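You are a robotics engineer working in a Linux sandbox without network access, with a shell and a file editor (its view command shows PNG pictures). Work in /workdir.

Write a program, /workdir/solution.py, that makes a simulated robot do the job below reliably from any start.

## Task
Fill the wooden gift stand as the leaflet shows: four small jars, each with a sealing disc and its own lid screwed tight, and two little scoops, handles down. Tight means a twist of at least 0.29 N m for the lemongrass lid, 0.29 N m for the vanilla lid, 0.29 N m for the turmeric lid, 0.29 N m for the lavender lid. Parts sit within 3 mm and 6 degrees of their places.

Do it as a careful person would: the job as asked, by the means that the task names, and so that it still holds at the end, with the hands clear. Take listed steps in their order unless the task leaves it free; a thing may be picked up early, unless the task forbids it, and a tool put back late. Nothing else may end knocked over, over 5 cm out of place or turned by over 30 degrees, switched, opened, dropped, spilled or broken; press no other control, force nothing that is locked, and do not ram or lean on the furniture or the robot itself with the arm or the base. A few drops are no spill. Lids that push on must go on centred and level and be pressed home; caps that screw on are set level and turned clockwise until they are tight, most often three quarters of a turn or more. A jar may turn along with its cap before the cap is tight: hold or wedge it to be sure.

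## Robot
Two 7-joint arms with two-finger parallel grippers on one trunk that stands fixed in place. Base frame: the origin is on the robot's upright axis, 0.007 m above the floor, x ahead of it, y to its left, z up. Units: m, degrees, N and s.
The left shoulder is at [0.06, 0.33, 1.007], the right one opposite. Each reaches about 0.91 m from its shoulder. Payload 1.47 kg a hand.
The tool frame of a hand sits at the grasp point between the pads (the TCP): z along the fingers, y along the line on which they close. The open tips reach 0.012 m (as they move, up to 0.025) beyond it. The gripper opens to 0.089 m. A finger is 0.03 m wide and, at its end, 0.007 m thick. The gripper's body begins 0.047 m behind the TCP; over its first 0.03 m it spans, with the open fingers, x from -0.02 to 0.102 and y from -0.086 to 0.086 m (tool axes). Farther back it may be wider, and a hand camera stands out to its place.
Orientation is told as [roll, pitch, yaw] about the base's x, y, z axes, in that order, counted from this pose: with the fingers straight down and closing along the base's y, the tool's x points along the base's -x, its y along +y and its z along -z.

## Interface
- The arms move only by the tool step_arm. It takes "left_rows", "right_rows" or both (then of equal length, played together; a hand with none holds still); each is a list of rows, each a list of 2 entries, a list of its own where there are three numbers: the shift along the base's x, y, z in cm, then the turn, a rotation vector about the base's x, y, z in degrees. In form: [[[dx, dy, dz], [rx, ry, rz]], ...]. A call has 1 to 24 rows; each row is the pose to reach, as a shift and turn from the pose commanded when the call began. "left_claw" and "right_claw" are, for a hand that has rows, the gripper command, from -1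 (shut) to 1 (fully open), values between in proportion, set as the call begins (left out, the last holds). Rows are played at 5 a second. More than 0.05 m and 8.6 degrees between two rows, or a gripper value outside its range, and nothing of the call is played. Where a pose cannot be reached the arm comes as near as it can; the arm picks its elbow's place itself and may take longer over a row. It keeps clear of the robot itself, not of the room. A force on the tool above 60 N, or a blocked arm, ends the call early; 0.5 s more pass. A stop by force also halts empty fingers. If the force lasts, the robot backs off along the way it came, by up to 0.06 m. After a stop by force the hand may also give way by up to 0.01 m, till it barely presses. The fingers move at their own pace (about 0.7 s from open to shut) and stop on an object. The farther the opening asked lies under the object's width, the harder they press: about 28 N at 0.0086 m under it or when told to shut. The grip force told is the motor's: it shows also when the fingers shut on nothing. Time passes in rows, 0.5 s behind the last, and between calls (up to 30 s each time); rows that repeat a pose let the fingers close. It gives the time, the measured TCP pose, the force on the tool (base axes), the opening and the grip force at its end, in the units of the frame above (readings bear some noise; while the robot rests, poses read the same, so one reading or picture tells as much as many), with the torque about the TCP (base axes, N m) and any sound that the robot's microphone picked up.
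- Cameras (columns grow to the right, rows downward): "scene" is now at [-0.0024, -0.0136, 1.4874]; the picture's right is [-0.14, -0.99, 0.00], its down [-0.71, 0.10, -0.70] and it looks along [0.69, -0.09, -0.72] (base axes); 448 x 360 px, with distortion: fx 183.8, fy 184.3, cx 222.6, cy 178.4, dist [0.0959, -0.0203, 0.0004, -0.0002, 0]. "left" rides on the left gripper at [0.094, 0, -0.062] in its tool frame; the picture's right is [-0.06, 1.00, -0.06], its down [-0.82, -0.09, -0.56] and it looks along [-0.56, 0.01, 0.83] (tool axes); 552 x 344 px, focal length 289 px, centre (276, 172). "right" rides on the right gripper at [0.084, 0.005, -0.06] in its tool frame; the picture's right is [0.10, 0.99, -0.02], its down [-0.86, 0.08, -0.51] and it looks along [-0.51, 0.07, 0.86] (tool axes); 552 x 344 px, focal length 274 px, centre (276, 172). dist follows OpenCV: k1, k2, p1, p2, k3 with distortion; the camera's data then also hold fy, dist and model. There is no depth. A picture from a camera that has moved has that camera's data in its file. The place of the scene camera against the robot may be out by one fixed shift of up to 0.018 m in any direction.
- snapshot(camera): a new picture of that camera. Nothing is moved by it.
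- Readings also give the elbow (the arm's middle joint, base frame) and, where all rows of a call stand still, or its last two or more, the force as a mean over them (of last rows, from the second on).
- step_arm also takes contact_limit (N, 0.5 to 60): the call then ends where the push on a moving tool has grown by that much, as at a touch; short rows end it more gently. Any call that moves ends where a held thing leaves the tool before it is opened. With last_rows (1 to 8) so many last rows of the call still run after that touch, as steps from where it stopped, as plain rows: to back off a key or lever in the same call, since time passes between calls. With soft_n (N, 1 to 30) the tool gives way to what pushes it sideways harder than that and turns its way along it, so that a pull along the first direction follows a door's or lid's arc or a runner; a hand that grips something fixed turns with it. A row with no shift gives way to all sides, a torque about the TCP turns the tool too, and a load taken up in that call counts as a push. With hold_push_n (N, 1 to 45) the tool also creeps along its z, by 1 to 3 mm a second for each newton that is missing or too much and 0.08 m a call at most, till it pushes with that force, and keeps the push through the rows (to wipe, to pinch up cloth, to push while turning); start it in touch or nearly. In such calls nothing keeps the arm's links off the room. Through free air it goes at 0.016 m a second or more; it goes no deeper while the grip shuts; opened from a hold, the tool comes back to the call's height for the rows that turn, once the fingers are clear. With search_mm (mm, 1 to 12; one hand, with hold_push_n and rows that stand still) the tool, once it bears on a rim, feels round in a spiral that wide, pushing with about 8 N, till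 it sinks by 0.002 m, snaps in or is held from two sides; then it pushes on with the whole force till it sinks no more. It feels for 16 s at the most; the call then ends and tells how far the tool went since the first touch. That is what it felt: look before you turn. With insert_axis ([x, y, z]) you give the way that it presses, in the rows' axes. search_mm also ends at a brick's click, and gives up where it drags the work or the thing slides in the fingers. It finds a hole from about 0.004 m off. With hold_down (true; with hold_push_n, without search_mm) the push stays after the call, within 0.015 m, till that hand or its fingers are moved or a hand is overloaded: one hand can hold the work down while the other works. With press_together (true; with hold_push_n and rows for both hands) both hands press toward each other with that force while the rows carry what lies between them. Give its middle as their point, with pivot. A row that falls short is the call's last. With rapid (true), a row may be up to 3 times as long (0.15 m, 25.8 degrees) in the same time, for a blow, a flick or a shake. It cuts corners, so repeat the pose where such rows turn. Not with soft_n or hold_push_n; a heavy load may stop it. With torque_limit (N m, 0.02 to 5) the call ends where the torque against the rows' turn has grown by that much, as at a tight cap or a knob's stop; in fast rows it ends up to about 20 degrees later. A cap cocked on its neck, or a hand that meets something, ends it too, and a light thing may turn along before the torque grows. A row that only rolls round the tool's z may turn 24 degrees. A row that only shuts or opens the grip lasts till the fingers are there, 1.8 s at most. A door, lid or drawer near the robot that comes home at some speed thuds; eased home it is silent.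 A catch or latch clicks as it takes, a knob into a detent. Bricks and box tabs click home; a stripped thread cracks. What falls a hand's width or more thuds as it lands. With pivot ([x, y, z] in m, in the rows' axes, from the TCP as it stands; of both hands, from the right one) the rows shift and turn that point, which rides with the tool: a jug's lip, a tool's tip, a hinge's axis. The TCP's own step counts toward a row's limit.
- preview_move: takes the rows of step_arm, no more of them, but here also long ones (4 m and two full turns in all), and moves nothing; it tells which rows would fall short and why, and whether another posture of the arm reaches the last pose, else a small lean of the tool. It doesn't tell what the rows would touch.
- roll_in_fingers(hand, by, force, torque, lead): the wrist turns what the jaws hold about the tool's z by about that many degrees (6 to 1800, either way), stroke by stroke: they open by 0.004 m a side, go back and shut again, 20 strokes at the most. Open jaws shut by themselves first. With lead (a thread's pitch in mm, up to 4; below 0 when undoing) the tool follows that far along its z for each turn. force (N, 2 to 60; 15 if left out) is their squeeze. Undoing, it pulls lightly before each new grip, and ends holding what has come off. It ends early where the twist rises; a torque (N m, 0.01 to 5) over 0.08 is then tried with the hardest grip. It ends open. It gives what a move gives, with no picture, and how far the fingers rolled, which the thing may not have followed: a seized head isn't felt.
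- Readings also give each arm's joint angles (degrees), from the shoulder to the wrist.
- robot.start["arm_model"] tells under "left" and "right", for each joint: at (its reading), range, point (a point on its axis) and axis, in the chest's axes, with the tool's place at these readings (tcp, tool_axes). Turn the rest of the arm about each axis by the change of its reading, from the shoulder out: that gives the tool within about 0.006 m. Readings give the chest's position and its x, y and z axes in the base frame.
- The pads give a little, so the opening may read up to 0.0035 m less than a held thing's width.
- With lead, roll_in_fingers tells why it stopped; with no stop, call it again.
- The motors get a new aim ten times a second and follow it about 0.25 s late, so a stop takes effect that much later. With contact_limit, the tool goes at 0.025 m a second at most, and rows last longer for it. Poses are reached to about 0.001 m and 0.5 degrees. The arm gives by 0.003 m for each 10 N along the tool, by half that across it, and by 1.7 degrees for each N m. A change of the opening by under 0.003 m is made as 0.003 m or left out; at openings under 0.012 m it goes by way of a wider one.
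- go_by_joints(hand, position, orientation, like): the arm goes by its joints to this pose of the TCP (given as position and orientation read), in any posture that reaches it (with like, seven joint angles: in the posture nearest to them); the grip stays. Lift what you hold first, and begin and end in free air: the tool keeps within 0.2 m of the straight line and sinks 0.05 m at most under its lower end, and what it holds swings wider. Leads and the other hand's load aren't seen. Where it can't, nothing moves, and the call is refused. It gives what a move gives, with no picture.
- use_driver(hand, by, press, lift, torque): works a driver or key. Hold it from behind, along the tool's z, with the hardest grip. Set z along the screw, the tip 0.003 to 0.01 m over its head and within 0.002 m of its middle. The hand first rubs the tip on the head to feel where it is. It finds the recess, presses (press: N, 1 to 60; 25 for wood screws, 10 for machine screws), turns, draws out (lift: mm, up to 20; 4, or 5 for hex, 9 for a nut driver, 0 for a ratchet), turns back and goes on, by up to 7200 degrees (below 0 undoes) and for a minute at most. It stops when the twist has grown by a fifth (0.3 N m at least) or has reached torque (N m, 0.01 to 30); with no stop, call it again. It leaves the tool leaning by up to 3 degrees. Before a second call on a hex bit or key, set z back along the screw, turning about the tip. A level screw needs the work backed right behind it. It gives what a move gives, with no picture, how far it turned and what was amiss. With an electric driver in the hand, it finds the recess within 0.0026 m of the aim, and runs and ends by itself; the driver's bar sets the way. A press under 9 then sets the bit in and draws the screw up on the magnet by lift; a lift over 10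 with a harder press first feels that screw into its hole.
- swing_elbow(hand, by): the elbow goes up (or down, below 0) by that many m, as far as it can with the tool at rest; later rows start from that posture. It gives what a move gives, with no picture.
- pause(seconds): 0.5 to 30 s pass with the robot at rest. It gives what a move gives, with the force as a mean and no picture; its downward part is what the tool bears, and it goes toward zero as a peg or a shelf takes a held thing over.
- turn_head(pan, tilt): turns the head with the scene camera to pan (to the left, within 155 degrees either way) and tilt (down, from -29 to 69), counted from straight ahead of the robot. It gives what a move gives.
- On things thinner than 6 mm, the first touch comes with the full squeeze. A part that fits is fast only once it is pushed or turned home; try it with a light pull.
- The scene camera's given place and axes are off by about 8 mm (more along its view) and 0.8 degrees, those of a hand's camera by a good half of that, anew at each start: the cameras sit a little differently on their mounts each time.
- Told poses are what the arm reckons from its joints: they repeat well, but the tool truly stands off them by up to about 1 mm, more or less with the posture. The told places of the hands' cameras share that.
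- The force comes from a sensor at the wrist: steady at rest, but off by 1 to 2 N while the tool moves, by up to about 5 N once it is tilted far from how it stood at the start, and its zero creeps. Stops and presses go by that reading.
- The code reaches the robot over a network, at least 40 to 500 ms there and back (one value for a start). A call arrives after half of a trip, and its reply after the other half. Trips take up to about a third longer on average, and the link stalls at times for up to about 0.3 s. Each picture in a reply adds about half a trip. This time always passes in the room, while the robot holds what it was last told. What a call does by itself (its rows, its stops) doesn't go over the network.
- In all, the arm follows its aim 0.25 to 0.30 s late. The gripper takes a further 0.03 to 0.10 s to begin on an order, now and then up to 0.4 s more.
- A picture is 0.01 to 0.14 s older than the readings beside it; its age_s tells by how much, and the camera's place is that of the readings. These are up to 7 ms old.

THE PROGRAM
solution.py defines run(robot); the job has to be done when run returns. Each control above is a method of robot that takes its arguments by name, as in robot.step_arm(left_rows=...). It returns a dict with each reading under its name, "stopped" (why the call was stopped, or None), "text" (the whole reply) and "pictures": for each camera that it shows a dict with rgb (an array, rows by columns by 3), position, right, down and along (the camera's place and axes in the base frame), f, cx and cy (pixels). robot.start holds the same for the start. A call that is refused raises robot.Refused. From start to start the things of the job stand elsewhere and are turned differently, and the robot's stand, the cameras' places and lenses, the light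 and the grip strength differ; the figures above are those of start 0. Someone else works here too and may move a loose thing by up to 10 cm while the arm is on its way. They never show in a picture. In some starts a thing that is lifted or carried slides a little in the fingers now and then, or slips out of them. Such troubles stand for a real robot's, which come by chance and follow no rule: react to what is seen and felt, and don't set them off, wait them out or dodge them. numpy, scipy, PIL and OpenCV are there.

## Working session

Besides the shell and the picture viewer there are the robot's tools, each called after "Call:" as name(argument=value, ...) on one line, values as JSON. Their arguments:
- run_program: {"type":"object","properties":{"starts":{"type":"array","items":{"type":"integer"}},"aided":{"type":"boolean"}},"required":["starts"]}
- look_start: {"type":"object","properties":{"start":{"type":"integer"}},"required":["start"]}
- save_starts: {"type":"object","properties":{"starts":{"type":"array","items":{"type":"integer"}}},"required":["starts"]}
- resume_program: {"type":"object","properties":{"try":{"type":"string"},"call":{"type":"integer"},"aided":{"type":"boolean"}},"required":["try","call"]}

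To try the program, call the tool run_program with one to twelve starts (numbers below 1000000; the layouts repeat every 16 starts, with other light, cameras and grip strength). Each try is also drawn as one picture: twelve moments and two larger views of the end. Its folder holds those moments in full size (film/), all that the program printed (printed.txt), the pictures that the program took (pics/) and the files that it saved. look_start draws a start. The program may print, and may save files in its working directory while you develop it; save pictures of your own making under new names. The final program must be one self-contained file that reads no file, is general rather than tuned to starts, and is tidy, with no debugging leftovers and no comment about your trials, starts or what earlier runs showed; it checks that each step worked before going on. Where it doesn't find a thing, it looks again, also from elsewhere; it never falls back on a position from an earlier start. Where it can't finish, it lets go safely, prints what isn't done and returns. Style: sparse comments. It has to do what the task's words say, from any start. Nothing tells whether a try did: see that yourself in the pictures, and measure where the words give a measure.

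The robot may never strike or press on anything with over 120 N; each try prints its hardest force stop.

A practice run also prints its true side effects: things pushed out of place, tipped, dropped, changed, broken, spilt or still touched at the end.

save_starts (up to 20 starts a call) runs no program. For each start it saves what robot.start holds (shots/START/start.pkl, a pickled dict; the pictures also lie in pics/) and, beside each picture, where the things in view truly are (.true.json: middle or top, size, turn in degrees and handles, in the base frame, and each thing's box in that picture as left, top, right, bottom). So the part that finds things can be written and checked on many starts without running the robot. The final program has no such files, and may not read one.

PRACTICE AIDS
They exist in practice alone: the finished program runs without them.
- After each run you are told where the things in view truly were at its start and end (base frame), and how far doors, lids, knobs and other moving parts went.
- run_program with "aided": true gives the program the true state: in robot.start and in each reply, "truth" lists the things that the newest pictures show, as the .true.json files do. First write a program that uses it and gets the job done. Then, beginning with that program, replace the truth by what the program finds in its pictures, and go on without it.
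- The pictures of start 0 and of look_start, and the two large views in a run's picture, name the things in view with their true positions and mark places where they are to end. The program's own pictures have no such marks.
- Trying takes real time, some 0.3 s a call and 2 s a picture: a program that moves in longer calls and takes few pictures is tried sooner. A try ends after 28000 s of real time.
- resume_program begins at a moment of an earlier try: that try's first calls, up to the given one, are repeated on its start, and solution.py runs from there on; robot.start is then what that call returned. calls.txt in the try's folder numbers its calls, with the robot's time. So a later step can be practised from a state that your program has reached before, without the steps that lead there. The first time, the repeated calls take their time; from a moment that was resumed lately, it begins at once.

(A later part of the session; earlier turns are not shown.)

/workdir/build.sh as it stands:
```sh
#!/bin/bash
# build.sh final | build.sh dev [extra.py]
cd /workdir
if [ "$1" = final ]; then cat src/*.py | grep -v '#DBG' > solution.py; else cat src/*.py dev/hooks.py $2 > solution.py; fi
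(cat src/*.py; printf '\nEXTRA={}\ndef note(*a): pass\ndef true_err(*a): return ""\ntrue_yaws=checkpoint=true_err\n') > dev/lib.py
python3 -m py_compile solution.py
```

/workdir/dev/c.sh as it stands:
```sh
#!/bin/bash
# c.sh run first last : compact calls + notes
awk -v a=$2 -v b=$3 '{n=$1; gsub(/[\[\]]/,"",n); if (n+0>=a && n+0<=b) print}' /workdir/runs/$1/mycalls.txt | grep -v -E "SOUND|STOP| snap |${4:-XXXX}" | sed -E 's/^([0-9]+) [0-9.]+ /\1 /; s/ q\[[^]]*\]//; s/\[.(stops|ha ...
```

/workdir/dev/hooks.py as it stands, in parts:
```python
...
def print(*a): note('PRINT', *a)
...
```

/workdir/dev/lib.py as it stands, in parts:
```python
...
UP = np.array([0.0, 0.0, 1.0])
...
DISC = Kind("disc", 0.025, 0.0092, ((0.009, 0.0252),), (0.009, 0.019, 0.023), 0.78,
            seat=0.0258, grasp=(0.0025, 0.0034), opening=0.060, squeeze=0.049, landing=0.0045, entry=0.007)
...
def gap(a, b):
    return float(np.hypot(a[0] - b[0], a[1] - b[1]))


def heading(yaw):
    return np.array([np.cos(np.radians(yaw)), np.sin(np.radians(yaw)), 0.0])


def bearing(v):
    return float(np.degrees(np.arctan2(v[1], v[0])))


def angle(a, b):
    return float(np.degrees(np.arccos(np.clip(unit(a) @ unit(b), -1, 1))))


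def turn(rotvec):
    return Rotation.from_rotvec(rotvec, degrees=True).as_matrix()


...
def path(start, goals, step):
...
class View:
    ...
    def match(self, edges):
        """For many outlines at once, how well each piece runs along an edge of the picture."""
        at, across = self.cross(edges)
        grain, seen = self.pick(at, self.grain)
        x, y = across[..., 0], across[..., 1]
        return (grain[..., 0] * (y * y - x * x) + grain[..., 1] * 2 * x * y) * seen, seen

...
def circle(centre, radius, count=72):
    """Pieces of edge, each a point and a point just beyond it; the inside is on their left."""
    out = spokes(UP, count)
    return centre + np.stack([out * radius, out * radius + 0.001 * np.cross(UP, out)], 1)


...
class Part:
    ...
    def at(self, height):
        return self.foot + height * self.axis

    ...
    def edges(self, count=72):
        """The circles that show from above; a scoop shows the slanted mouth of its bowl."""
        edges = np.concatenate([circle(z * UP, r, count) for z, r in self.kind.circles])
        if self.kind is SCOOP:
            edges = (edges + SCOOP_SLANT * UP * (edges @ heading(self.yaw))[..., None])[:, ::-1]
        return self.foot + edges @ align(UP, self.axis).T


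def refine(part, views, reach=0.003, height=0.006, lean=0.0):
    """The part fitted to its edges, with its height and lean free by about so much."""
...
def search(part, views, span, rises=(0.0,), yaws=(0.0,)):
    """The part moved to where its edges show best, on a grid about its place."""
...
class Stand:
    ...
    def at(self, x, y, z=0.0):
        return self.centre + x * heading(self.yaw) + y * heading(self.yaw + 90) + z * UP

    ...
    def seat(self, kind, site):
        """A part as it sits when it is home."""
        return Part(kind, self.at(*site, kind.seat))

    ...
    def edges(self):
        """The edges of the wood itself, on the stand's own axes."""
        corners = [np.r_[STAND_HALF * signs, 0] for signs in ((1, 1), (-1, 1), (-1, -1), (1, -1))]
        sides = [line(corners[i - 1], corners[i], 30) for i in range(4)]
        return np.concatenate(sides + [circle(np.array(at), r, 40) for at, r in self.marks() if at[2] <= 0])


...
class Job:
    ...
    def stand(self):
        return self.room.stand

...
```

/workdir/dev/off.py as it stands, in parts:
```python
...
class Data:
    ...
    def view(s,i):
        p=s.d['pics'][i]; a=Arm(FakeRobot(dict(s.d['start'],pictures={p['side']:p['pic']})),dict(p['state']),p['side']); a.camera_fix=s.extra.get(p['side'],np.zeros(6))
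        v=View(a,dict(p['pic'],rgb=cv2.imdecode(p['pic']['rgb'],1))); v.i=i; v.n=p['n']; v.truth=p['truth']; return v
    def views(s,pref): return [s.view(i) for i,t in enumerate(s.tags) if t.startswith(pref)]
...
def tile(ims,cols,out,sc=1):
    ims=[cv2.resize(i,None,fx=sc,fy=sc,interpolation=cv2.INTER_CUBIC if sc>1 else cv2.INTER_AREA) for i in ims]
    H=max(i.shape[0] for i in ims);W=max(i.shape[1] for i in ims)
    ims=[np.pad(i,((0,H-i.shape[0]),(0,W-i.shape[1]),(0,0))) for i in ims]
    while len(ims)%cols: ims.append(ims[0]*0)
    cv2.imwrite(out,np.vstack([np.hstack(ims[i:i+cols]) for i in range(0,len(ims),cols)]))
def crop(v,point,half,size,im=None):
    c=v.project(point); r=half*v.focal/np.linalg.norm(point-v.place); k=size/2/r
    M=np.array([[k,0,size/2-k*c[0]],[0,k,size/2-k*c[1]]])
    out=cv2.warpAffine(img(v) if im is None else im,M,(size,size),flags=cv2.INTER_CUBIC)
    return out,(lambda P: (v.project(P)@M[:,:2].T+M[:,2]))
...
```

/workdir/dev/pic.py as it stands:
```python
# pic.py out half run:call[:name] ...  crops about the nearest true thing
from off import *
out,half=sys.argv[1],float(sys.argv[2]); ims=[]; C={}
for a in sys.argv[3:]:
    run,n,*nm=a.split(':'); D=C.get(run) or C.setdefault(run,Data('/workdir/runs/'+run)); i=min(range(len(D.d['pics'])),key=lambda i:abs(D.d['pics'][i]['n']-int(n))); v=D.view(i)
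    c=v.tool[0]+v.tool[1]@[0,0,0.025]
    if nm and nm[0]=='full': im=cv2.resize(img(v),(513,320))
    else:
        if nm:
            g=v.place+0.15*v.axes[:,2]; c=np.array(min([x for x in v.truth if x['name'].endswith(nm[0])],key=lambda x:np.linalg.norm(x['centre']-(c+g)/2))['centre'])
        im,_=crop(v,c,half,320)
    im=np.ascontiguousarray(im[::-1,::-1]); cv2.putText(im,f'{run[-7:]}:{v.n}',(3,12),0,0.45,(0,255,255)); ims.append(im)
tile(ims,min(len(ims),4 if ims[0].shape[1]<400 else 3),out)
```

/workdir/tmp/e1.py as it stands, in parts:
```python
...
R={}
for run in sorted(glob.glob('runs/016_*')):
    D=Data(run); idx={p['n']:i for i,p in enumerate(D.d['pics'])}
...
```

```bash
cd /workdir && grep -E "twist |clasp|lower|inspect" runs/021_start10/log.txt | sed -E 's/ +/ /g' | cut -c1-130; dev/c.sh 020_start10 515 530 follow; dev/c.sh 020_start10 620 657 "follow|survey|spot" | grep -v -E "^6(3[2-9]|4[0-9]|5[0-3]) "; grep -n -B1 -A3 "tightening the turmeric" runs/020_start10/log.txt | tail -8
```

```text
[450] clasp 0.0539 0.0836 [ 0.4 -0.2 -1.7] [-0.3 -0.2 0.4]
[452] twist 1.5000 0.3260 0.2932 [ -0.3 44.8 108.2] [ 0.6 65.1 -79.8] jar82 lid73
[454] twist 3.0000 0.4003 0.3129 [ -0.3 44.8 106.9] [ 0.6 65.1 -79.9] jar82 lid72
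[456] twist 4.5000 0.4655 0.3355 [ -0.3 44.9 105.2] [ 0.6 65.1 -79.8] jar82 lid70
[458] twist 6.0000 0.5195 0.3719 [ -0.3 44.8 103.7] [ 0.7 65.1 -79.8] jar82 lid69
[460] twist 7.5000 0.5509 0.3874 [ -0.4 44.8 102.3] [ 0.7 65.1 -79.8] jar82 lid68
[462] twist 9.0000 0.5020 0.2903 [ -0.4 44.8 100.7] [ 0.8 65.1 -79.7] jar82 lid66
[464] twist 10.5000 0.6051 0.4024 [-0.4 44.8 99.3] [ 0.8 65.1 -79.8] jar82 lid65
[466] twist 12.0000 0.6627 0.4380 [-0.5 44.8 97.9] [ 0.9 65.2 -79.8] jar82 lid63
[468] twist 13.5000 0.7070 0.4276 [-0.3 44.8 96.4] [ 0.6 65.1 -80.1] jar82 lid62
[470] twist 15.0000 0.6880 0.4585 [-0.4 44.8 95. ] [ 0.8 65.2 -79.9] jar82 lid60
[472] twist 16.5000 0.8550 0.5361 [-0.5 44.8 93.2] [ 0.9 65.2 -80. ] jar81 lid59
[474] twist 18.0000 0.8005 0.4549 [-0.2 45.1 92. ] [ 0.4 65. -80.5] jar81 lid57
[476] twist 19.5000 0.7558 0.6001 [-0.3 45. 90.3] [ 0.6 65. -80.5] jar81 lid56
[483] lower [0. 0.] -0.5000 ERR [-0.5 -0.6 -0.4] t0 turm
[489] inspect closed jar 0.9201 [ 0.2 -0.8 -0.6] 0.0000 ERR [ 1. -0.8 -0.5] t0 turm
515 l [4] [.6349 -.0853 1.0272] [-.5 44.9 108.9] F[-.1 .3 .5] T0.0 w0.0555/27.4 rmeric lid [.638 -.093 .996] y35 t0 
[515] twist 10.0000 -.0375 .0017 [-.1 .3 .5] jar60 lid35
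516 l [.6 5] [.6359 -.085 1.0269] [-.4 44.9 107.5] F[-.7 .8 .7] T0.01 w0.0555/27.0 rmeric lid [.639 -.093 .995] y33 t0 row 3  torque grew by the amount asked; the co
517 l [4] [.6359 -.0851 1.027] [-.4 44.9 107.6] F[-.2 .7 .7] T0.02 w0.0555/27.3 rmeric lid [.639 -.093 .995] y33 t0 
[517] twist 20.0000 -.0139 .0244 [-.2 .7 .7] jar59 lid33
518 l [2 .506] [.6361 -.0853 1.0279] [-.4 44.9 107.6] F[-.2 -.3 .4] T0.05 w0.0673/.0 rmeric lid [.639 -.093 .995] y33 t0 
519 l [7] [.6301 -.0884 1.0271] [.0 44.8 109.8] F[-.1 -.7 .5] T0.04 w0.0673/.1 rmeric lid [.639 -.093 .996] y33 t0 
520 l [2 -1.0] [.6306 -.0882 1.0295] [-.2 45.4 109.8] F[.2 .5 3.7] T0.03 w0.0/22.0 rmeric lid [.639 -.093 .995] y33 t0 
521 l [2 .506] [.63 -.0883 1.0268] [-.2 45.0 110.1] F[-.3 -.3 .3] T0.06 w0.0667/.1 rmeric lid [.639 -.092 .996] y33 t2 
522 r [2 .573] [.6341 -.1109 .9693] [.4 63.5 -103.1] F[.3 1.1 .0] T0.11 w0.0704/.4 rmeric lid [.631 -.094 .955] y36 t9 
523 r [9] [.6432 -.167 .9833] [.1 63.8 -99.3] F[1.2 .4 .1] T0.12 w0.0704/.1 vender lid [.623 -.177 .947] y-49 t0 
524 r [17] [.3585 -.41 1.21] [14.1 4.9 173.0] F[.7 .6 -1.1] T-.06 w0.0704/.0 
525 r [10 5] [.3592 -.4096 1.3597] [14.1 4.8 173.1] F[.8 .2 -.6] T-.06 w0.0704/.2 
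526 r go_by_joints [[.36 -.41 1.217] [.0 5.0 180.0] [0 0 0 90 0 90 0]] [.3599 -.41 1.2165] [.1 4.9 179.8] F[.8 .3 -.8] T-.03 w0.0704/.0 
[526] TROUBLE tightening the turmeric lid the fingers lost the lid
[526] PRINT tightening the turmeric lid: the fingers lost the lid
[526] == tightening the turmeric lid
527 l [16] [.3593 .4101 1.2173] [.0 5.2 -180.0] F[-.3 -.5 .5] T0.03 w0.0667/.1 
528 r [11] [.6187 -.1289 1.1486] [-.2 28.1 -179.8] F[.6 .7 -1.2] T-.07 w0.0704/.1 
[529] spot_stand .8890
[529] refound 1.0000 ERR [-.4 .9 .1] t0 gift
530 r [9] [.6071 -.4402 1.1266] [.2 35.8 -179.8] F[.6 .7 -1.0] T-.08 w0.0704/.0 
620 r [4] [.631 -.0961 1.0269] [-.1 39.9 -71.6] F[1.7 .2 -.2] T0.16 w0.0533/28.1 rmeric lid [.627 -.085 .996] y47 t1 
[620] twist 10.0000 -.0012 .1651 [ 1.7 .2 -.2] jar76 lid47
621 r [.6 5] [.6302 -.0965 1.0274] [-.1 39.8 -73.1] F[1.9 .6 -.1] T0.16 w0.0533/28.1 rmeric lid [.627 -.085 .997] y46 t1 row 3  torque grew by the amount asked; the 
622 r [4] [.63 -.0964 1.0272] [-.1 39.8 -73.1] F[1.8 .3 .0] T0.14 w0.0533/27.7 rmeric lid [.627 -.085 .997] y46 t1 
[622] twist 20.0000 -.0313 .1455 [1.8 .3 0. ] jar75 lid46
623 r [2 .506] [.6301 -.0964 1.0272] [-.1 39.8 -73.1] F[1.9 .1 -.2] T0.15 w0.0667/.0 rmeric lid [.626 -.085 .996] y46 t1 
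624 r [7] [.6324 -.0962 1.0266] [-.2 39.9 -70.2] F[1.9 .7 -.3] T0.16 w0.0667/.1 rmeric lid [.626 -.085 .996] y46 t1 
625 r [2 -1.0] [.6318 -.0964 1.0272] [-.3 39.8 -70.2] F[-.6 -.4 1.2] T0.12 w0.0521/27.3 rmeric lid [.627 -.084 .996] y46 t1 
626 r [2 .506] [.6328 -.0963 1.0265] [.0 40.3 -70.0] F[1.9 .4 -.3] T0.15 w0.0663/.0 rmeric lid [.626 -.085 .996] y46 t1 
627 l [2 .573] [.6229 -.0668 .9682] [4.0 69.3 103.3] F[-.6 -.3 .8] T0.12 w0.0701/.1 rmeric jar [.631 -.091 .935] y73 t24 
628 l [8] [.595 -.0205 .9824] [3.1 69.5 105.9] F[-.7 -.2 .7] T0.13 w0.0701/.1 
629 l [15] [.3598 .4174 1.2108] [13.2 5.0 176.1] F[-.5 -.5 .8] T0.06 w0.0701/.2 
630 l [10 5] [.3599 .4175 1.3608] [13.2 4.9 176.1] F[-.5 -.7 .5] T0.05 w0.0701/.1 
631 l go_by_joints [[.36 .41 1.217] [.0 5.0 180.0] [0 0 0 90 0 90 0]] [.3604 .4104 1.2167] [-.1 4.8 -179.9] F[-.4 -.6 .8] T0.04 w0.0701/.0 
[631] TROUBLE tightening the turmeric lid the fingers lost the lid
[631] PRINT tightening the turmeric lid: the fingers lost the lid
[631] == tightening the turmeric lid
[634] refound .9920 ERR [-.5 .8 .1] t0 gift
[652] track .8744 [ 0. -.2 0. ] .0000 ERR [-.5 .6 .1] t0 gift
[652] examine .5731 .4965 .7073 .4653 13
[652] inspect closed jar .4965 [ 4.8 -4.7 7.1] .0000 ERR [ 4.5 -6.2 12.2] t24 turm
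[652] plan closed jar right 20 30 30 .0000 .2000 clear 16.9000
654 r [12 .506] [.582 -.1265 1.0231] [.0 20.1 -150.2] F[1.6 .3 -1.0] T0.0 w0.0663/.1 
656 r [3] [.6349 -.0979 1.0032] [.0 20.0 -150.1] F[1.6 .0 -1.1] T0.01 w0.0663/.0 rmeric lid [.636 -.098 .953] y46 t24 
[657] take closed jar .5069 .4861 14.9000 ERR [-6.8 -6.1 12.9] t24 turm
[657] TROUBLE tightening the turmeric lid the closed jar does not lie still
[657] PRINT tightening the turmeric lid: the closed jar does not lie still
[657] == tightening the lemongrass lid
336-[647] survey scoop  0.9450 ERR [1.7 0.8 1.5] t0 litt
--
342-[657] take closed jar 0.5069 0.4861 14.9000 ERR [-6.8 -6.1 12.9] t24 turm
343:[657] TROUBLE tightening the turmeric lid the closed jar does not lie still
344:[657] PRINT tightening the turmeric lid: the closed jar does not lie still
345-[657] == tightening the lemongrass lid
346-[660] spot_stand 0.8284
347-[660] refound 0.9921 ERR [-0.3  0.8  0.1] t0 gift
```

```bash
cd /workdir && ls runs | tr '\n' ' '; echo; grep -l -i -E "buckl" -r runs --include=*.txt | head; ls runs/020_start4; for r in runs/00[3-9]* runs/01[0345]*; do f=$r/mycalls.txt; [ -f $f ] && grep -E "w0\.04[0-9]+/" $f | grep disc | sed -E 's/ q\[[^]]*\]//; s/^([0-9]+) [0-9.]+ (.) +(\[[^]]*\]).* w(0[^ ]*) .*/\1 \3 \4/' | awk -v r=$r 'BEGIN{printf "%s: ", r} NR<=14{printf "%s | ",$0} END{print ""}'; done | cut -c1-420
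```

```text
002_start0 003_start0 004_start0 005_start0 006_start0 007_start0 008_start0 009_start0 011_start4 012_start0 012_start10 012_start11 012_start12 012_start13 012_start14 012_start2 012_start3 012_start5 012_start6 012_start7 012_start9 013_start9 014_start0 014_start10 014_start4 014_start6 015_start4 016_start0 016_start1 016_start10 016_start2 016_start4 016_start6 016_start8 016_start9 017_start13 018_start1 019_start1 020_start0 020_start1 020_start10 020_start15 020_start3 020_start4 020_start6 020_start9 021_start10 
calls.txt
ck_0.pkl
ck_121.pkl
ck_143.pkl
ck_169.pkl
ck_195.pkl
ck_208.pkl
ck_287.pkl
ck_340.pkl
ck_393.pkl
ck_489.pkl
ck_541.pkl
ck_55.pkl
ck_585.pkl
ck_622.pkl
ck_662.pkl
ck_698.pkl
ck_721.pkl
ck_744.pkl
ck_77.pkl
ck_99.pkl
data.pkl
film
film.png
log.txt
mycalls.txt
pics
printed.txt
solution.py
runs/013_start9: 
runs/014_start0: 
runs/014_start10: 
runs/014_start4: 139 [2, 0.101] 0.0497/1.2 | 140 [6] 0.0491/0.4 | 141 [15] 0.0491/1.2 | 143 [4] 0.0491/0.8 | 145 [2] 0.0491/0.4 | 146 [3, 7] 0.0497/2.3 | 159 [6] 0.0488/0.7 | 160 [10] 0.0488/1.1 | 162 [4] 0.0488/0.6 | 164 [2] 0.0488/1.1 | 165 [3, 7] 0.0491/1.7 | 178 [6] 0.0491/0.8 | 179 [15] 0.0491/0.6 | 181 [4] 0.0491/0.8 | 
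runs/014_start6: 
runs/015_start4: 
```

```bash
cd /workdir && cat > tmp/l1.py <<'E'
import glob,re,numpy as np
np.set_printoptions(precision=1,suppress=True)
V=lambda l:[np.array(x.split(),float) for x in re.findall(r'\[([-\d. e]+ [-\d. e]+)\]',l)]
for r in sorted(glob.glob('runs/020_*')):
    rows=[];cur=None
    for l in open(r+'/log.txt'):
        w=l.split()
        if len(w)<2: continue
        if w[1]=='==': cur=None
        if w[1]=='plan' and w[2]=='lid': cur=dict(yaw=float(w[7]),f=[],p=[]); rows.append(cur)
        if cur is None: continue
        if w[1]=='follow' and not cur['p']: cur['f'].append(V(l)[0])
        if w[1]=='lower': v=V(l); cur['p'].append((v[0],float(l.split(']')[2].split()[0])))
    for c in rows:
        if not c['p']: continue
        a=np.radians(c['yaw']); M=np.array([[np.cos(a),np.sin(a)],[-np.sin(a),np.cos(a)]])
        P=np.array([p for p,s in c['p']]); s=np.array([s for p,s in c['p']]); w=np.where(s<2,3,np.clip(np.max(s)-.6-s,0,1))
        win=(P*w[:,None]).sum(0)/max(w.sum(),1e-9)
        print(r[-7:],len(s),'follow',M@c['f'][-1][:2],c['f'][-1][2],'window',M@win if len(s)>1 else '')
E
python3 tmp/l1.py
```

```text
_start0 17 follow [0.2 0.3] -0.4 window [-0.7  0.7]
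_start0 17 follow [-0.5  0.4] -0.8 window [0.2 0.5]
_start0 1 follow [0.2 0.5] -0.2 window 
_start0 17 follow [-0.3  0.2] -0.4 window [-0.3  1.4]
_start0 17 follow [0.  0.5] -0.5 window [-0.4  1.3]
_start0 1 follow [-0.3  0.3] -0.7 window 
_start0 1 follow [-0.1  0.2] -0.1 window 
_start1 5 follow [0.3 0.2] 1.2 window [-0.3  0.9]
_start1 1 follow [-0.2 -0. ] 0.7 window 
_start1 1 follow [0.1 0. ] 0.6 window 
_start1 1 follow [ 0.2 -0.2] 0.7 window 
start10 1 follow [0.  0.1] 0.1 window 
start10 1 follow [ 0.1 -0.2] 0.4 window 
start10 1 follow [-0.3 -0.8] 0.1 window 
start10 1 follow [-0.2 -0.1] 0.3 window 
start15 1 follow [0.2 0. ] -0.9 window 
start15 3 follow [-0.8 -0.2] -0.2 window [ 1. -0.]
start15 1 follow [ 0.1 -0.2] -0.0 window 
start15 1 follow [ 0.1 -0. ] -0.2 window 
_start3 1 follow [-0.3 -1.5] -0.6 window 
_start3 5 follow [-0.3 -1.6] 0.2 window [-0.1  1. ]
_start4 1 follow [-0.4  0.2] -0.6 window 
_start4 3 follow [-0.1  0. ] 0.5 window [0.7 0.8]
_start4 1 follow [-0.3 -0.1] 0.1 window 
_start6 1 follow [0. 0.] 0.4 window 
_start6 17 follow [-1.5 -0.1] 1.0 window [ 1.8 -1.2]
_start6 1 follow [ 0.3 -0.4] 0.2 window 
_start6 4 follow [ 0.4 -0.1] 0.9 window [0.6 0.7]
_start6 1 follow [0.3 0.2] 1.2 window 
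_start9 1 follow [0.2 0.6] 0.2 window 
_start9 2 follow [0.4 1.1] 0.7 window [ 0.4 -1. ]
_start9 17 follow [0.5 0.5] 0.8 window [-0.1 -0.6]
_start9 1 follow [-0.2  0.1] 1.0 window 
_start9 2 follow [0.3 0.9] 1.1 window [ 0.4 -1. ]
```

```bash
cd /workdir && dev/c.sh 020_start3 116 124; grep -E "^\[(12[5-9]|1[3-9][0-9]|20[01])\]" runs/020_start3/log.txt | grep -v -E "disc|lid" | sed -E 's/ +/ /g' | cut -c1-120; for r in runs/020_*; do awk '/== /{d=0} /== .*(jar|scoop)/{d=1} d' $r/log.txt | grep -E "plan |lower" | sed -E 's/\[ +/[/g; s/ +\]/]/g' | awk -v r=${r#*/0} 'BEGIN{printf "\n%s",r} /plan/{printf " |%s:", substr($3,1,1)} /lower/{printf " %.1f",$5}'; done; cd dev; python3 pic.py ../tmp/a.png 0.045 020_start3:122:full 020_start3:136:full 020_start3:138:full 020_start3:162:full 020_start3:201:full 020_start3:775:full
```

```text
116 l [3] [.6324 .4018 .9857] [.0 24.9 -160.4] F[-.5 -.3 .1] T0.0 w0.0668/.1 vender jar [.637 .404 .922] y108 t0 
[117] take jar .7708 .7118 .0000 ERR [ .4 -.1 -.9] t0 lave
118 l [2] [.6315 .4019 .9887] [.0 24.9 -159.9] F[-.2 -.3 .2] T0.0 w0.0668/.0 vender jar [.637 .404 .922] y108 t0 
119 l [4 11] [.6321 .402 .9422] [.0 24.8 -159.9] F[-.2 -.1 .4] T-.01 w0.0668/.0 vender jar [.637 .404 .922] y108 t0 
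120 l [2 -1.0] [.6321 .4019 .9425] [.0 24.9 -159.9] F[-.5 -.1 .3] T-.02 w0.054/27.9 vender jar [.637 .404 .922] y108 t0 
121 l [7] [.6322 .4015 .967] [.0 24.9 -159.9] F[-.3 -.1 -1.5] T0.0 w0.054/27.2 vender jar [.638 .403 .946] y108 t0 
[122] follow .8651 [ .3 -.6 -1. ]
[122] load jar ERR [-.5 .4 -.4] t0 lave
123 l [20] [.6042 .2511 1.0101] [.0 25.2 172.7] F[.0 -.2 .6] T0.0 w0.0/22.0 row 10  LEFT
124 r pause [1] [.3601 -.4096 1.2172] [.1 4.9 179.9] F[.2 -.1 -.1] T0.0 w0.0888/.0 
[124] TROUBLE lavender jar the jar slipped out of the fingers
[124] PRINT lavender jar: the jar slipped out of the fingers
[124] == lavender jar
[127] spot_stand 0.8290
[127] refound 0.9902 ERR [ 1.3 -0.1 -0.9] t0 gift
[159] survey jar vanilla 0.7728 ERR [-0.9 1. -1. ] t0 vani
[159] survey jar lavender 0.5570 ERR [ 0.2 19.4 20.9] t105 lave
[159] survey scoop 0.8138 ERR [-0.1 -0.3 -1.6] t0 litt
[159] survey scoop 0.7094 ERR [130.1 98.2 0.9] t0 litt
[159] plan jar lavender left 15 -20 -20 0.0000 0.8000 clear 10.4000
[162] near 0.4167 ERR [-5.1 24. 20.9] t105 lave
[162] TROUBLE lavender jar the jar is no longer where it was
[162] PRINT lavender jar: the jar is no longer where it was
[162] == lavender jar
[165] spot_stand 0.8282
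[165] refound 0.9833 ERR [ 1.6 -0. -0.9] t0 gift
[196] survey jar vanilla 0.7732 ERR [-0.6 1.2 -1.2] t0 vani
[196] survey jar lavender 0.5417 ERR [-3.4 7. 9.3] t105 lave
[196] survey scoop 0.8353 ERR [-0.1 -0.4 -1.4] t0 litt
[196] survey scoop 0.7013 ERR [130. 101.4 2.4] t0 litt
[196] plan jar lavender left 20 -60 0 0.0000 1.1000 clear 15.9000
[201] take jar 0.5208 0.4132 0.0000 ERR [ 1. 2.7 29.1] t105 lave
[201] TROUBLE lavender jar the jar does not lie still
[201] PRINT lavender jar: the jar does not lie still
[201] == vanilla jar

20_start0 |j: |j: -0.1 |j: -0.0 |j: -0.1 |j: |j: 0.1 |s: 12.6 12.3 0.0 |s: -0.4
20_start1 |j: 0.0 |j: 0.1 |j: 0.1 |j: -0.0 |s: 0.3 |s: 0.2
20_start10 |j: 0.2 |j: 0.5 |j: -0.4 |j: -1.0 |s: -0.0 |s: 11.6 13.2 13.9 12.3 0.1
20_start15 |j: 0.2 |j: 0.2 |j: -0.4 |j: 0.4 |s: -0.3 |s: -0.1 |s: 12.0 13.6 13.7 12.1 0.1
20_start3 |j: 0.1 |j: 0.1 |j: |j: |j: |j: -0.1 |s: 0.2
20_start4 |j: 0.1 |j: -0.1 |j: 0.1 |j: 0.2 |s: -0.0 |s: 0.0
20_start6 |j: -0.1 |j: -0.2 |j: -0.5 |j: -0.1 |s: -0.2 |s: -0.2
20_start9 |j: 0.0 |j: 0.1 |j: 0.0 |j: -1.2 |s: 12.9 13.3 -0.3 |s: 0.0
```

View /workdir/tmp/a.png

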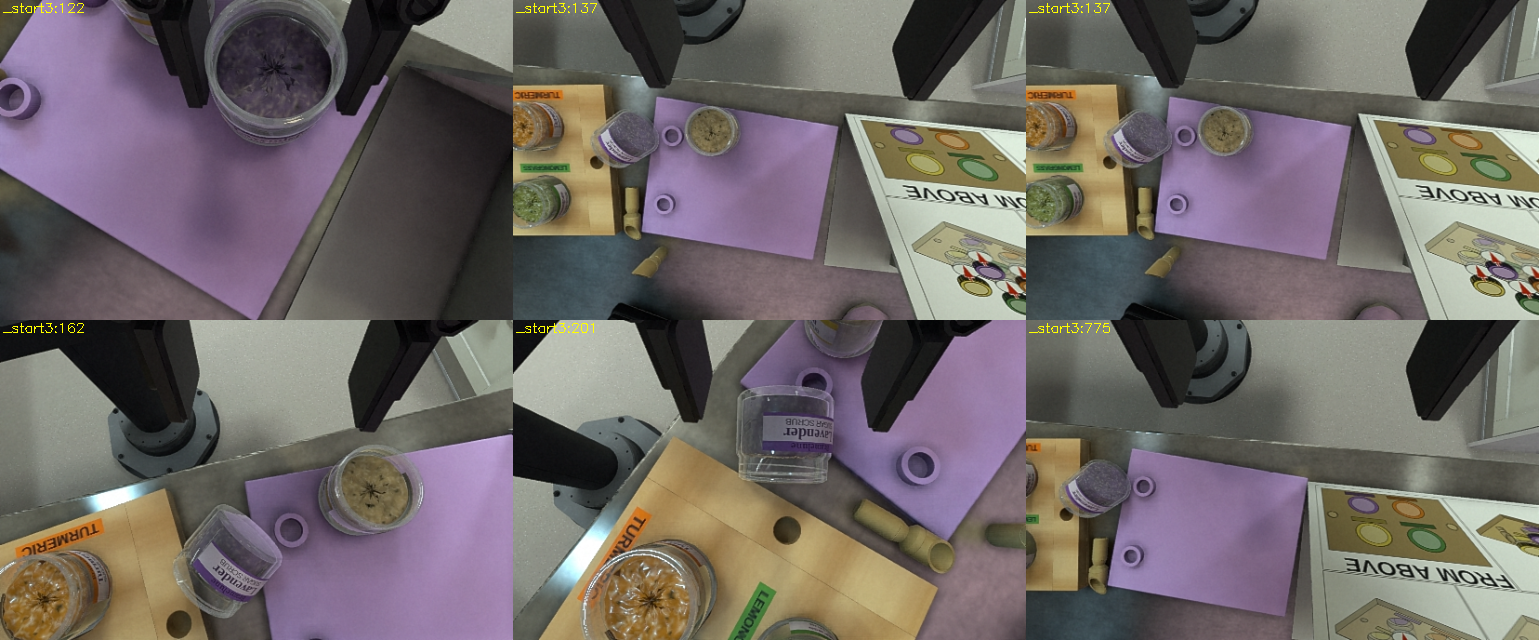

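```bash
cd /workdir && cat tmp/e1.py; cat > tmp/e2.py <<'E'
import sys,re,time; sys.path.insert(0,'dev')
from off import *
cases=[]
for run in sorted(glob.glob('runs/016_*')+glob.glob('runs/020_*')):
    D=Data(run); ns=[p['n'] for p in D.d['pics']]
    for l in open(run+'/log.txt'):
        m=re.match(r'\[(\d+)\] inspect (disc|lid|closed jar|jar|scoop)',l)
        if not m: continue
        i=ns.index(int(m[1])); views=[D.view(i-1),D.view(i)]
        c=views[0].tool[0]; T=views[0].truth+views[1].truth
        end={'closed jar':'lid'}.get(m[2],m[2])
        x=min([x for x in T if x['name'].endswith(end)],key=lambda x:gap(x['centre'],c))
        j=x if end=='scoop' else min([x for x in T if x['name'].endswith('jar')],key=lambda x:gap(x['centre'],c))
        cases.append((run,i,m[2],np.r_[j['centre'][:2],D.stand.centre[2]],x))
pickle.dump(cases,open('tmp/cases.pkl','wb')); print(len(cases), sum(c[2]=='disc' for c in cases), sum(c[4]['tilt']>3 for c in cases))
E
./build.sh dev; python3 tmp/e2.py
```

```text
import sys,re,time; sys.path.insert(0,'dev')
from off import *
K={k.name:k for k in (JAR,DISC,LID,CLOSED_JAR,SCOOP)}; N={}
lib.note=lambda *a: N.__setitem__(a[0],a[1:])
R={}
for run in sorted(glob.glob('runs/016_*')):
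    D=Data(run); idx={p['n']:i for i,p in enumerate(D.d['pics'])}
    for l in open(run+'/log.txt'):
        m=re.search(r'\[(\d+)\] inspect ([a-z ]+) ([\d.]+) \[(.*?)\] ([\d.]+) ERR \[(.*)\] t(\d+)',l)
        if not m: continue
        i=idx[int(m[1])]; vs=[D.view(i-1),D.view(i)]; k=K[m[2]]; st=[x for x in vs[1].truth+vs[0].truth if x['name']=='gift stand']
        if not st: continue
        S=Stand(np.array([*st[0]['centre'][:2],D.stand.centre[2]]),st[0]['yaw']); site=min(HOLES if k is SCOOP else POCKETS,key=lambda s:gap(S.at(*s),vs[0].tool[0]))
        N.clear(); p=examine(S.seat(k,site),vs); d=np.array(m[4].split(),float)-np.array(m[6].split(),float)
        good=np.abs(d[:2]).max()<4 and d[2]<1.6 and int(m[7])<4; home=bool(p) and S.holds(p,site)
        R.setdefault(k.name,[]).append((good,N.get('speckle',[0])[0],p.top[2]-S.seat(k,site).top[2] if p else 0,p.support if p else 0))
        if not(good and home): print(run[9:],m[1],k,'good',good,'home',home,p and np.round(1000*(p.top-S.seat(k,site).top),1),p and round(angle(p.axis,UP)),'t',m[7],{a:np.round(b,2).tolist() for a,b in N.items()})
for k,v in R.items(): v=np.array([x[1:] for x in v if x[0]]); print(k,len(v),v.min(0),v.max(0))
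269 80 24
```

```bash
cd /workdir && cat > tmp/e3.py <<'E'
import sys,re,time; sys.path.insert(0,'dev')
from off import *
cases=pickle.load(open('tmp/cases.pkl','rb')); C={}; flat_=[]; ims=[]
def score(p,views):
    m=[v.match(p.edges()[None]) for v in views]; return sum(a.sum() for a,_ in m)/max(sum(b.sum() for _,b in m),1)
for run,i,k,c,x in cases:
    if k!='disc': continue
    D=C.get(run) or C.setdefault(run,Data(run)); views=[D.view(i-1),D.view(i)]; seat=Part(DISC,c+DISC.seat*UP)
    if gap(x['centre'],c)>.012: continue
    t=time.time(); G=[]
    for lean,step in ((0,360),(10,45),(20,30),(30,20)):
        for yaw in range(0,360,step):
            ax=turn(lean*heading(yaw+90))@UP
            G.append(search(replace(seat,foot=seat.top-DISC.height*ax,axis=ax),views,0.005,np.arange(-0.002,0.0101,0.002)))
    G.sort(key=lambda p:-p.support); F=[refine(g,views,0.0015,lean=5) for g in G[:4]]; b=max(F,key=lambda p:p.support+score(p,views))
    if x['tilt']>3:
        print(run[9:],D.d['pics'][i]['n'],'t',x['tilt'],'est',round(angle(b.axis,UP)),'dir',round(bearing(b.axis)),'sup %.2f'%b.support,'err',np.round(1000*(b.at(.0046)-x['centre']),1),[round(angle(f.axis,UP)) for f in F])
        if len(ims)<16 and x['tilt']<17:
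            for v in views: im,P=crop(v,seat.top,.036,190); ims.append(im); [cv2.circle(im,tuple(int(u) for u in q),1,(0,0,255),-1) for q in P(b.edges(24)[:,0])]
    else: flat_.append((round(angle(b.axis,UP)),round(1000*(b.top-seat.top)[2],1)))
print(sorted(flat_),time.time()-t); tile(ims,8,'tmp/a.png')
E
python3 tmp/e3.py
```

```text
start0 156 t 10 est 11 dir 132 sup 0.94 err [-0.1 -0.1 -0. ] [11, 9, 11, 9]
start0 198 t 12 est 12 dir 154 sup 0.85 err [-0.  -0.8  0.3] [7, 7, 12, 7]
start9 155 t 10 est 10 dir -175 sup 0.96 err [ 0.3 -0.1 -0.3] [10, 10, 10, 3]
start0 218 t 10 est 7 dir 74 sup 0.77 err [ 0.8 -0.4 -2.7] [6, 7, 7, 7]
start0 253 t 24 est 23 dir 47 sup 0.60 err [-1.5 -1.3 -1.5] [25, 23, 14, 14]
start0 262 t 23 est 23 dir 45 sup 0.64 err [-1.5 -1.  -1.7] [23, 23, 17, 25]
start0 271 t 20 est 21 dir 56 sup 0.71 err [-1.3 -0.8 -1.4] [22, 14, 13, 21]
start0 298 t 18 est 16 dir 47 sup 0.67 err [-0.8 -1.4 -0.4] [16, 12, 12, 16]
start0 307 t 16 est 10 dir 59 sup 0.69 err [-0.2 -1.   1. ] [10, 13, 9, 10]
start0 316 t 19 est 13 dir 61 sup 0.67 err [-0.7 -0.2 -0.1] [15, 12, 13, 12]
start0 343 t 20 est 20 dir 54 sup 0.72 err [-0.9 -0.5 -0.8] [20, 13, 13, 13]
start0 352 t 20 est 19 dir 55 sup 0.75 err [-0.7 -0.7 -1.1] [19, 12, 19, 5]
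start0 361 t 19 est 12 dir 61 sup 0.63 err [-0.5  0.   0.5] [16, 12, 12, 12]
start0 434 t 10 est 9 dir 76 sup 0.85 err [ 0.4 -1.  -1.3] [9, 9, 10, 10]
start3 342 t 25 est 26 dir 29 sup 0.88 err [ 0.1 -1.7 -0.9] [25, 26, 25, 26]
start3 351 t 33 est 32 dir 23 sup 0.82 err [-0.  -1.7 -2.1] [32, 31, 21, 21]
start3 360 t 33 est 32 dir 26 sup 0.76 err [ 0.4 -1.8 -2. ] [32, 21, 33, 22]
start3 410 t 26 est 23 dir 35 sup 0.71 err [-1.3 -0.6 -0. ] [23, 24, 24, 20]
start3 419 t 16 est 17 dir 8 sup 0.77 err [-1.9 -1.1 -0.3] [16, 12, 12, 17]
start3 428 t 21 est 19 dir 20 sup 0.73 err [-2.4 -1.1 -1.6] [20, 19, 9, 15]
start3 478 t 23 est 23 dir 22 sup 0.67 err [-2.5 -1.3 -1.2] [21, 12, 23, 10]
start3 487 t 22 est 21 dir 24 sup 0.78 err [-2.4 -1.2 -1.4] [21, 21, 21, 11]
start3 496 t 23 est 21 dir 19 sup 0.70 err [-1.3 -1.1 -1.7] [21, 10, 21, 11]
[(0, np.float64(-0.8)), (0, np.float64(1.0)), (1, np.float64(-0.7)), (1, np.float64(-0.4)), (1, np.float64(-0.3)), (1, np.float64(-0.2)), (1, np.float64(-0.2)), (1, np.float64(-0.0)), (1, np.float64(0.2)), (1, np.float64(0.3)), (1, np.float64(0.5)), (1, np.float64(0.5)), (1, np.float64(0.6)), (1, np.float64(0.6)), (1, np.float64(0.8)), (1, np.float64(1.0)), (1, np.float64(1.0)), (1, np.float64(1.1)), (1, np.float64(1.2)), (1, np.float64(1.3)), (1, np.float64(1.4)), (1, np.float64(1.4)), (1, np.float64(1.4)), (2, np.float64(-0.3)), (2, np.float64(0.2)), (2, np.float64(0.4)), (2, np.float64(0.5)), (2, np.float64(0.6)), (2, np.float64(0.7)), (2, np.float64(0.7)), (2, np.float64(0.8)), (2, np.float64(0.8)), (2, np.float64(0.9)), (2, np.float64(1.0)), (2, np.float64(1.0)), (2, np.float64(1.1)), (2, np.float64(1.3)), (2, np.float64(1.4)), (3, np.float64(0.3)), (3, np.float64(0.5)), (3, np.float64(1.5)), (4, np.float64(-0.3)), (4, np.float64(-0.1)), (4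, np.float64(-0.0)), (4, np.float64(0.2)), (4, np.float64(0.4)), (5, np.float64(-0.2)), (5, np.float64(0.7)), (6, np.float64(-0.5)), (6, np.float64(0.4)), (7, np.float64(0.3)), (8, np.float64(-0.8)), (8, np.float64(0.3)), (10, np.float64(2.2)), (11, np.float64(0.6))] 0.5197277069091797
```

View /workdir/tmp/a.png

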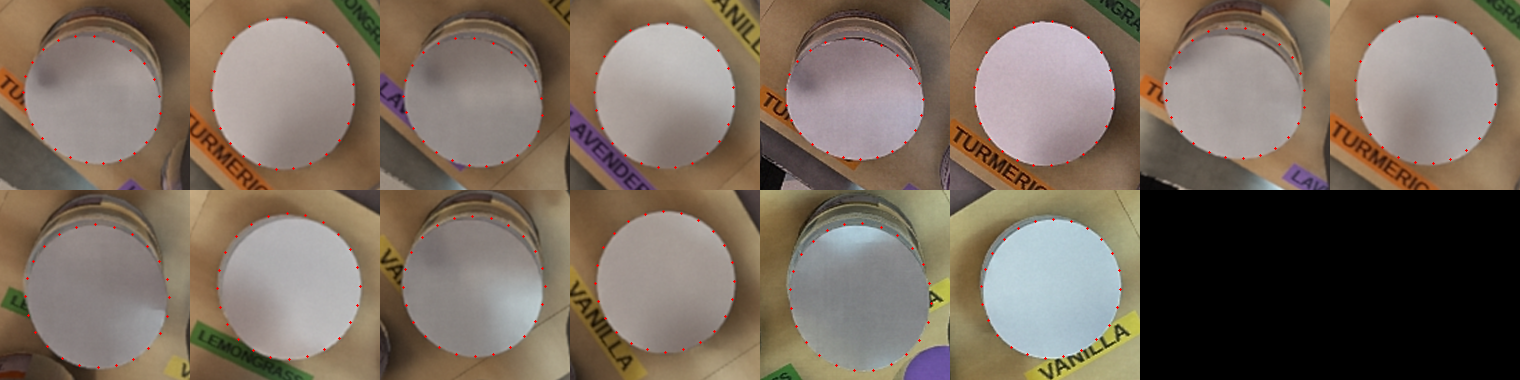

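```bash
cd /workdir && cat > tmp/s1.py <<'E'
import glob,re,numpy as np
np.set_printoptions(precision=0,suppress=True)
for r in sorted(glob.glob('runs/012_*')+glob.glob('runs/014_*')+glob.glob('runs/016_*')+glob.glob('runs/020_*')):
    st={}; ng=0; out=[]
    for l in open(r+'/mycalls.txt'):
        m=re.match(r'(\d+) ([\d.]+) ([lr]) .*?\[(0\.\d+, -?[\d.e-]+, [01]\.\d+)\] \[([^]]*)\] F.* w([\d.]+)/([\d.]+)(?: q\[.*?\])? (?:(.{10}) \[(.*?)\] y\S+ t(\d+))?',l)
        if not m: continue
        h=m[3]; w=float(m[6]); f=float(m[7]); p=np.array(eval(m[4])); t=float(m[2])
        held=.012<w<.058 and f>15
        if held and m[8]:
            c=np.array(eval(m[9])); 
            if h not in st: ng+=1; st[h]=dict(t=t,n=int(m[1]),k=0,name=m[8],dz=c[2]-p[2],p=p,ng=ng)
            s=st[h]; s['k']+=1
            if m[8]==s['name'] and c[2]-p[2]-s['dz']<-.0025: out.append(f"slide g{s['ng']} {s['name'][-4:]} call{s['k']-1} {t-s['t']:.0f}s {1000*(c[2]-p[2]-s['dz']):.0f}mm t{m[10]}"); s['dz']=c[2]-p[2]
        elif h in st and not held:
            s=st.pop(h)
            if w<.012: out.append(f"OUT g{s['ng']} {s['name'][-4:]} call{s['k']} {t-s['t']:.0f}s moved{1000*(p-s['p'])}")
    print(r[5:],ng,'; '.join(out))
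E
python3 tmp/s1.py | awk 'NF>2'
```

```text
014_start6 1 slide g1  jar call1 2s -17mm t0
016_start0 45 OUT g18  lid call2 3s moved[ 0.  0. 64.]
016_start10 44 OUT g1  jar call2 5s moved[  0.   1. 112.]; OUT g21  lid call2 4s moved[ 0.  0. 49.]
016_start4 109 OUT g31  lid call1 2s moved[4. 4. 2.]; OUT g39  lid call3 7s moved[-2. -3.  4.]
016_start6 46 OUT g14  lid call2 4s moved[ 0.  8. 74.]
020_start3 19 OUT g3  jar call2 6s moved[ -28. -151.   68.]
020_start6 35 slide g3  jar call2 8s -4mm t0
```

```bash
cd /workdir && dev/c.sh 020_start0 63 67; dev/c.sh 020_start0 151 154;  grep -h -E "^\[1[5-7][0-9]\] survey jar|^\[5[0-9]\] survey jar v" runs/020_start0/log.txt; for r in runs/012_* runs/014_* runs/016_* runs/020_*; do grep -E "follow" $r/log.txt | python3 -c "
import sys,re,numpy as np
o=[]
for l in sys.stdin:
    v=[np.array(x.split(),float) for x in re.findall(r'\[([-\d. e]+ [-\d. e]+)\]',l)]
    if len(v)==1 and abs(v[0]).max()>3: o.append(l.split()[0]+str(v[0]))
    if len(v)==2:
        s=[float(x) for x in re.findall(r' (\d\.\d{4}) \[',l)]
        if s[1]>s[0]+.15: o.append(l.split()[0]+'L'+str(v[1]))
if o: print('$r',*o[:6])"; done; grep -h -E "slipped|not in the fingers|no longer where" runs/01[246]_*/log.txt -H | grep TROUBLE | cut -c1-120 | head -20
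```

```text
63 l [2 -1.0] [.5195 .1841 .9444] [-.1 20.1 119.7] F[-.9 .1 .1] T0.06 w0.0536/27.9 rmeric jar [.522 .179 .924] y-84 t0 
64 l [7] [.5194 .1839 .9694] [-.1 20.1 119.7] F[-.8 -.1 -.9] T0.06 w0.0536/28.0 rmeric jar [.522 .179 .949] y-84 t0 
[65] follow .7311 [-.3 .3 -1. ]
[65] load jar ERR [ 0. .4 -.5] t0 turm
66 l [19] [.52 .1842 1.0591] [.0 20.0 119.9] F[-.7 .1 .3] T0.04 w0.0128/3.5 row 5  LEFT
67 r pause [1] [.3604 -.4101 1.2169] [.0 5.2 -179.8] F[-.2 .6 .3] T-.01 w0.0887/.0 
[67] TROUBLE turmeric jar the jar slipped out of the fingers
[67] PRINT turmeric jar: the jar slipped out of the fingers
[67] == turmeric jar
[151] track .9655 [-.4 .1 0. ] -.1000 ERR [-.8 -.2 -.5] t0 gift
[151] examine .8131 .8229 .6982 .6424 11
[151] inspect jar .8229 [-.3 0. .6] .0000 ERR [-1.1 .5 0. ] t0 lave
[151] == vanilla jar
[151] plan jar vanilla left 20 -30 -50 .0000 .3000 clear 26.2000
152 l [15] [.3598 .4107 1.2171] [.1 5.0 -179.9] F[-.9 -.3 -.1] T0.02 w0.0668/.0 
153 l [11 .506] [.5394 .1797 1.005] [.1 20.1 150.0] F[-1.0 -.3 .0] T0.05 w0.0671/.1 
[154] near .2292 ERR [ 47. -78.8 -.8] t0 vani
[154] TROUBLE vanilla jar the jar is no longer where it was
[154] PRINT vanilla jar: the jar is no longer where it was
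[154] == vanilla jar
[55] survey jar vanilla 0.8275 ERR [-1.  -0.1 -0.3] t0 vani
[170] survey jar vanilla 0.8706 ERR [ 0.2 -0.7 -0.5] t0 vani
runs/016_start0 [207]L[  0.3   0.7 -25.2] [241]L[-3.2 -0.   1.7] [745]L[ 0.1  0.1 -1. ] [747]L[0.1 0.1 0.4]
runs/016_start10 [152][ 0.2  0.4 -4. ] [173]L[-5.2 -3.  -3.8] [214]L[  0.    0.8 -25.3] [218]L[  5.8   1.5 -27.2]
runs/016_start4 [205]L[ -2.   -0.7 -25.7] [209]L[  4.6   3.1 -22.2]
runs/016_start6 [746]L[ 0.4 -1.5 -0.9]
runs/016_start9 [876]L[-16.7   2.6  -4.7]
runs/020_start15 [155]L[-3.5 -1.9 -6.3]
runs/020_start6 [111][-0.2 -0.4 -4. ] [155]L[-2.2 -1.7 -0.6] [207]L[-2.3  1.8  1.7]
runs/020_start9 [187]L[-2.3 -1.   1.2] [234]L[-1.1  0.3  5.1] [650]L[ -4.1 -12.6  -2.6]
runs/016_start0/log.txt:[213] TROUBLE vanilla disc the disc is not in the fingers as it should be
runs/016_start0/log.txt:[495] TROUBLE tightening the lemongrass lid the closed jar slipped out of the fingers
runs/016_start1/log.txt:[640] TROUBLE scoop the scoop is not in the fingers as it should be
runs/016_start1/log.txt:[672] TROUBLE scoop the scoop is not in the fingers as it should be
runs/016_start1/log.txt:[704] TROUBLE scoop the scoop is not in the fingers as it should be
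runs/016_start10/log.txt:[64] TROUBLE turmeric jar the jar slipped out of the fingers
runs/016_start10/log.txt:[384] TROUBLE lemongrass lid the lid is no longer where it was
runs/016_start10/log.txt:[520] TROUBLE tightening the lemongrass lid the closed jar slipped out of the fingers
runs/016_start10/log.txt:[699] TROUBLE tightening the lavender lid the closed jar is no longer where it was
runs/016_start10/log.txt:[717] TROUBLE tightening the lavender lid the closed jar is no longer where it was
runs/016_start10/log.txt:[845] TROUBLE scoop the scoop is not in the fingers as it should be
runs/016_start10/log.txt:[877] TROUBLE scoop the scoop is not in the fingers as it should be
runs/016_start10/log.txt:[907] TROUBLE scoop the scoop is not in the fingers as it should be
runs/016_start10/log.txt:[937] TROUBLE scoop the scoop is not in the fingers as it should be
runs/016_start2/log.txt:[468] TROUBLE tightening the turmeric lid the closed jar is no longer where it was
runs/016_start4/log.txt:[562] TROUBLE tightening the turmeric lid the closed jar slipped out of the fingers
runs/016_start4/log.txt:[1312] TROUBLE tightening the vanilla lid the closed jar is no longer where it was
runs/016_start4/log.txt:[1396] TROUBLE scoop the scoop is not in the fingers as it should be
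runs/016_start4/log.txt:[1426] TROUBLE scoop the scoop is not in the fingers as it should be
runs/016_start6/log.txt:[370] TROUBLE lemongrass lid the lid slipped out of the fingers
```

```bash
cd /workdir && grep -E "^\[15[3-9]\] (follow|load)" runs/020_start15/log.txt | sed -E 's/ +/ /g'; grep -E "^\[(18[5-9]|19[01]|23[2-9])\] (follow|load)" runs/020_start9/log.txt | sed -E 's/ +/ /g'; cd dev;  python3 pic.py ../tmp/a.png 0.04 020_start15:155:disc 020_start9:234:disc 020_start9:191:disc 020_start4:206:disc
```

```text
[155] follow 0.4444 [ 0.5 0.2 -0.9] 0.6389 [-3.5 -1.9 -6.3] 0.0000
[155] load disc ERR [0.3 0.9 0.2] t1 seal
[157] follow 0.6667 [-0.1 -0.1 -0.7] 0.6667 [-0.1 -0.1 -0.7] 0.0000
[157] load disc ERR [0.1 1.2 0.5] t1 seal
[159] follow 0.6250 [-0.1 -0. -0.3] 0.6250 [-0.1 -0. -0.4] 0.0000
[159] load disc ERR [ 0.1 1.1 -0.4] t1 seal
[185] follow 0.5278 [-2.3 -1.2 0.7] 0.5556 [-2.5 -1.1 0.7] 0.0000
[185] load disc ERR [1.2 1.5 0.3] t0 seal
[187] follow 0.2500 [-0.3 0. 2.7] 0.6250 [-2.3 -1. 1.2] 0.0000
[187] load disc ERR [-0.9 0.2 1.3] t0 seal
[234] follow 0.4722 [-2.9 0.3 -1.1] 0.6528 [-1.1 0.3 5.1] 0.0000
[234] load disc ERR [0.2 0.1 1.9] t1 seal
[236] follow 0.5417 [ 0.1 0.7 -0.1] 0.5417 [ 0.1 0.7 -0.1] 0.0000
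[236] load disc ERR [-0.3 -0.3 1.4] t1 seal
[238] follow 0.6111 [-0.1 0.3 0.4] 0.6111 [-0.1 0.4 0.5] 0.0000
[238] load disc ERR [-1. -0.1 1.4] t1 seal
```

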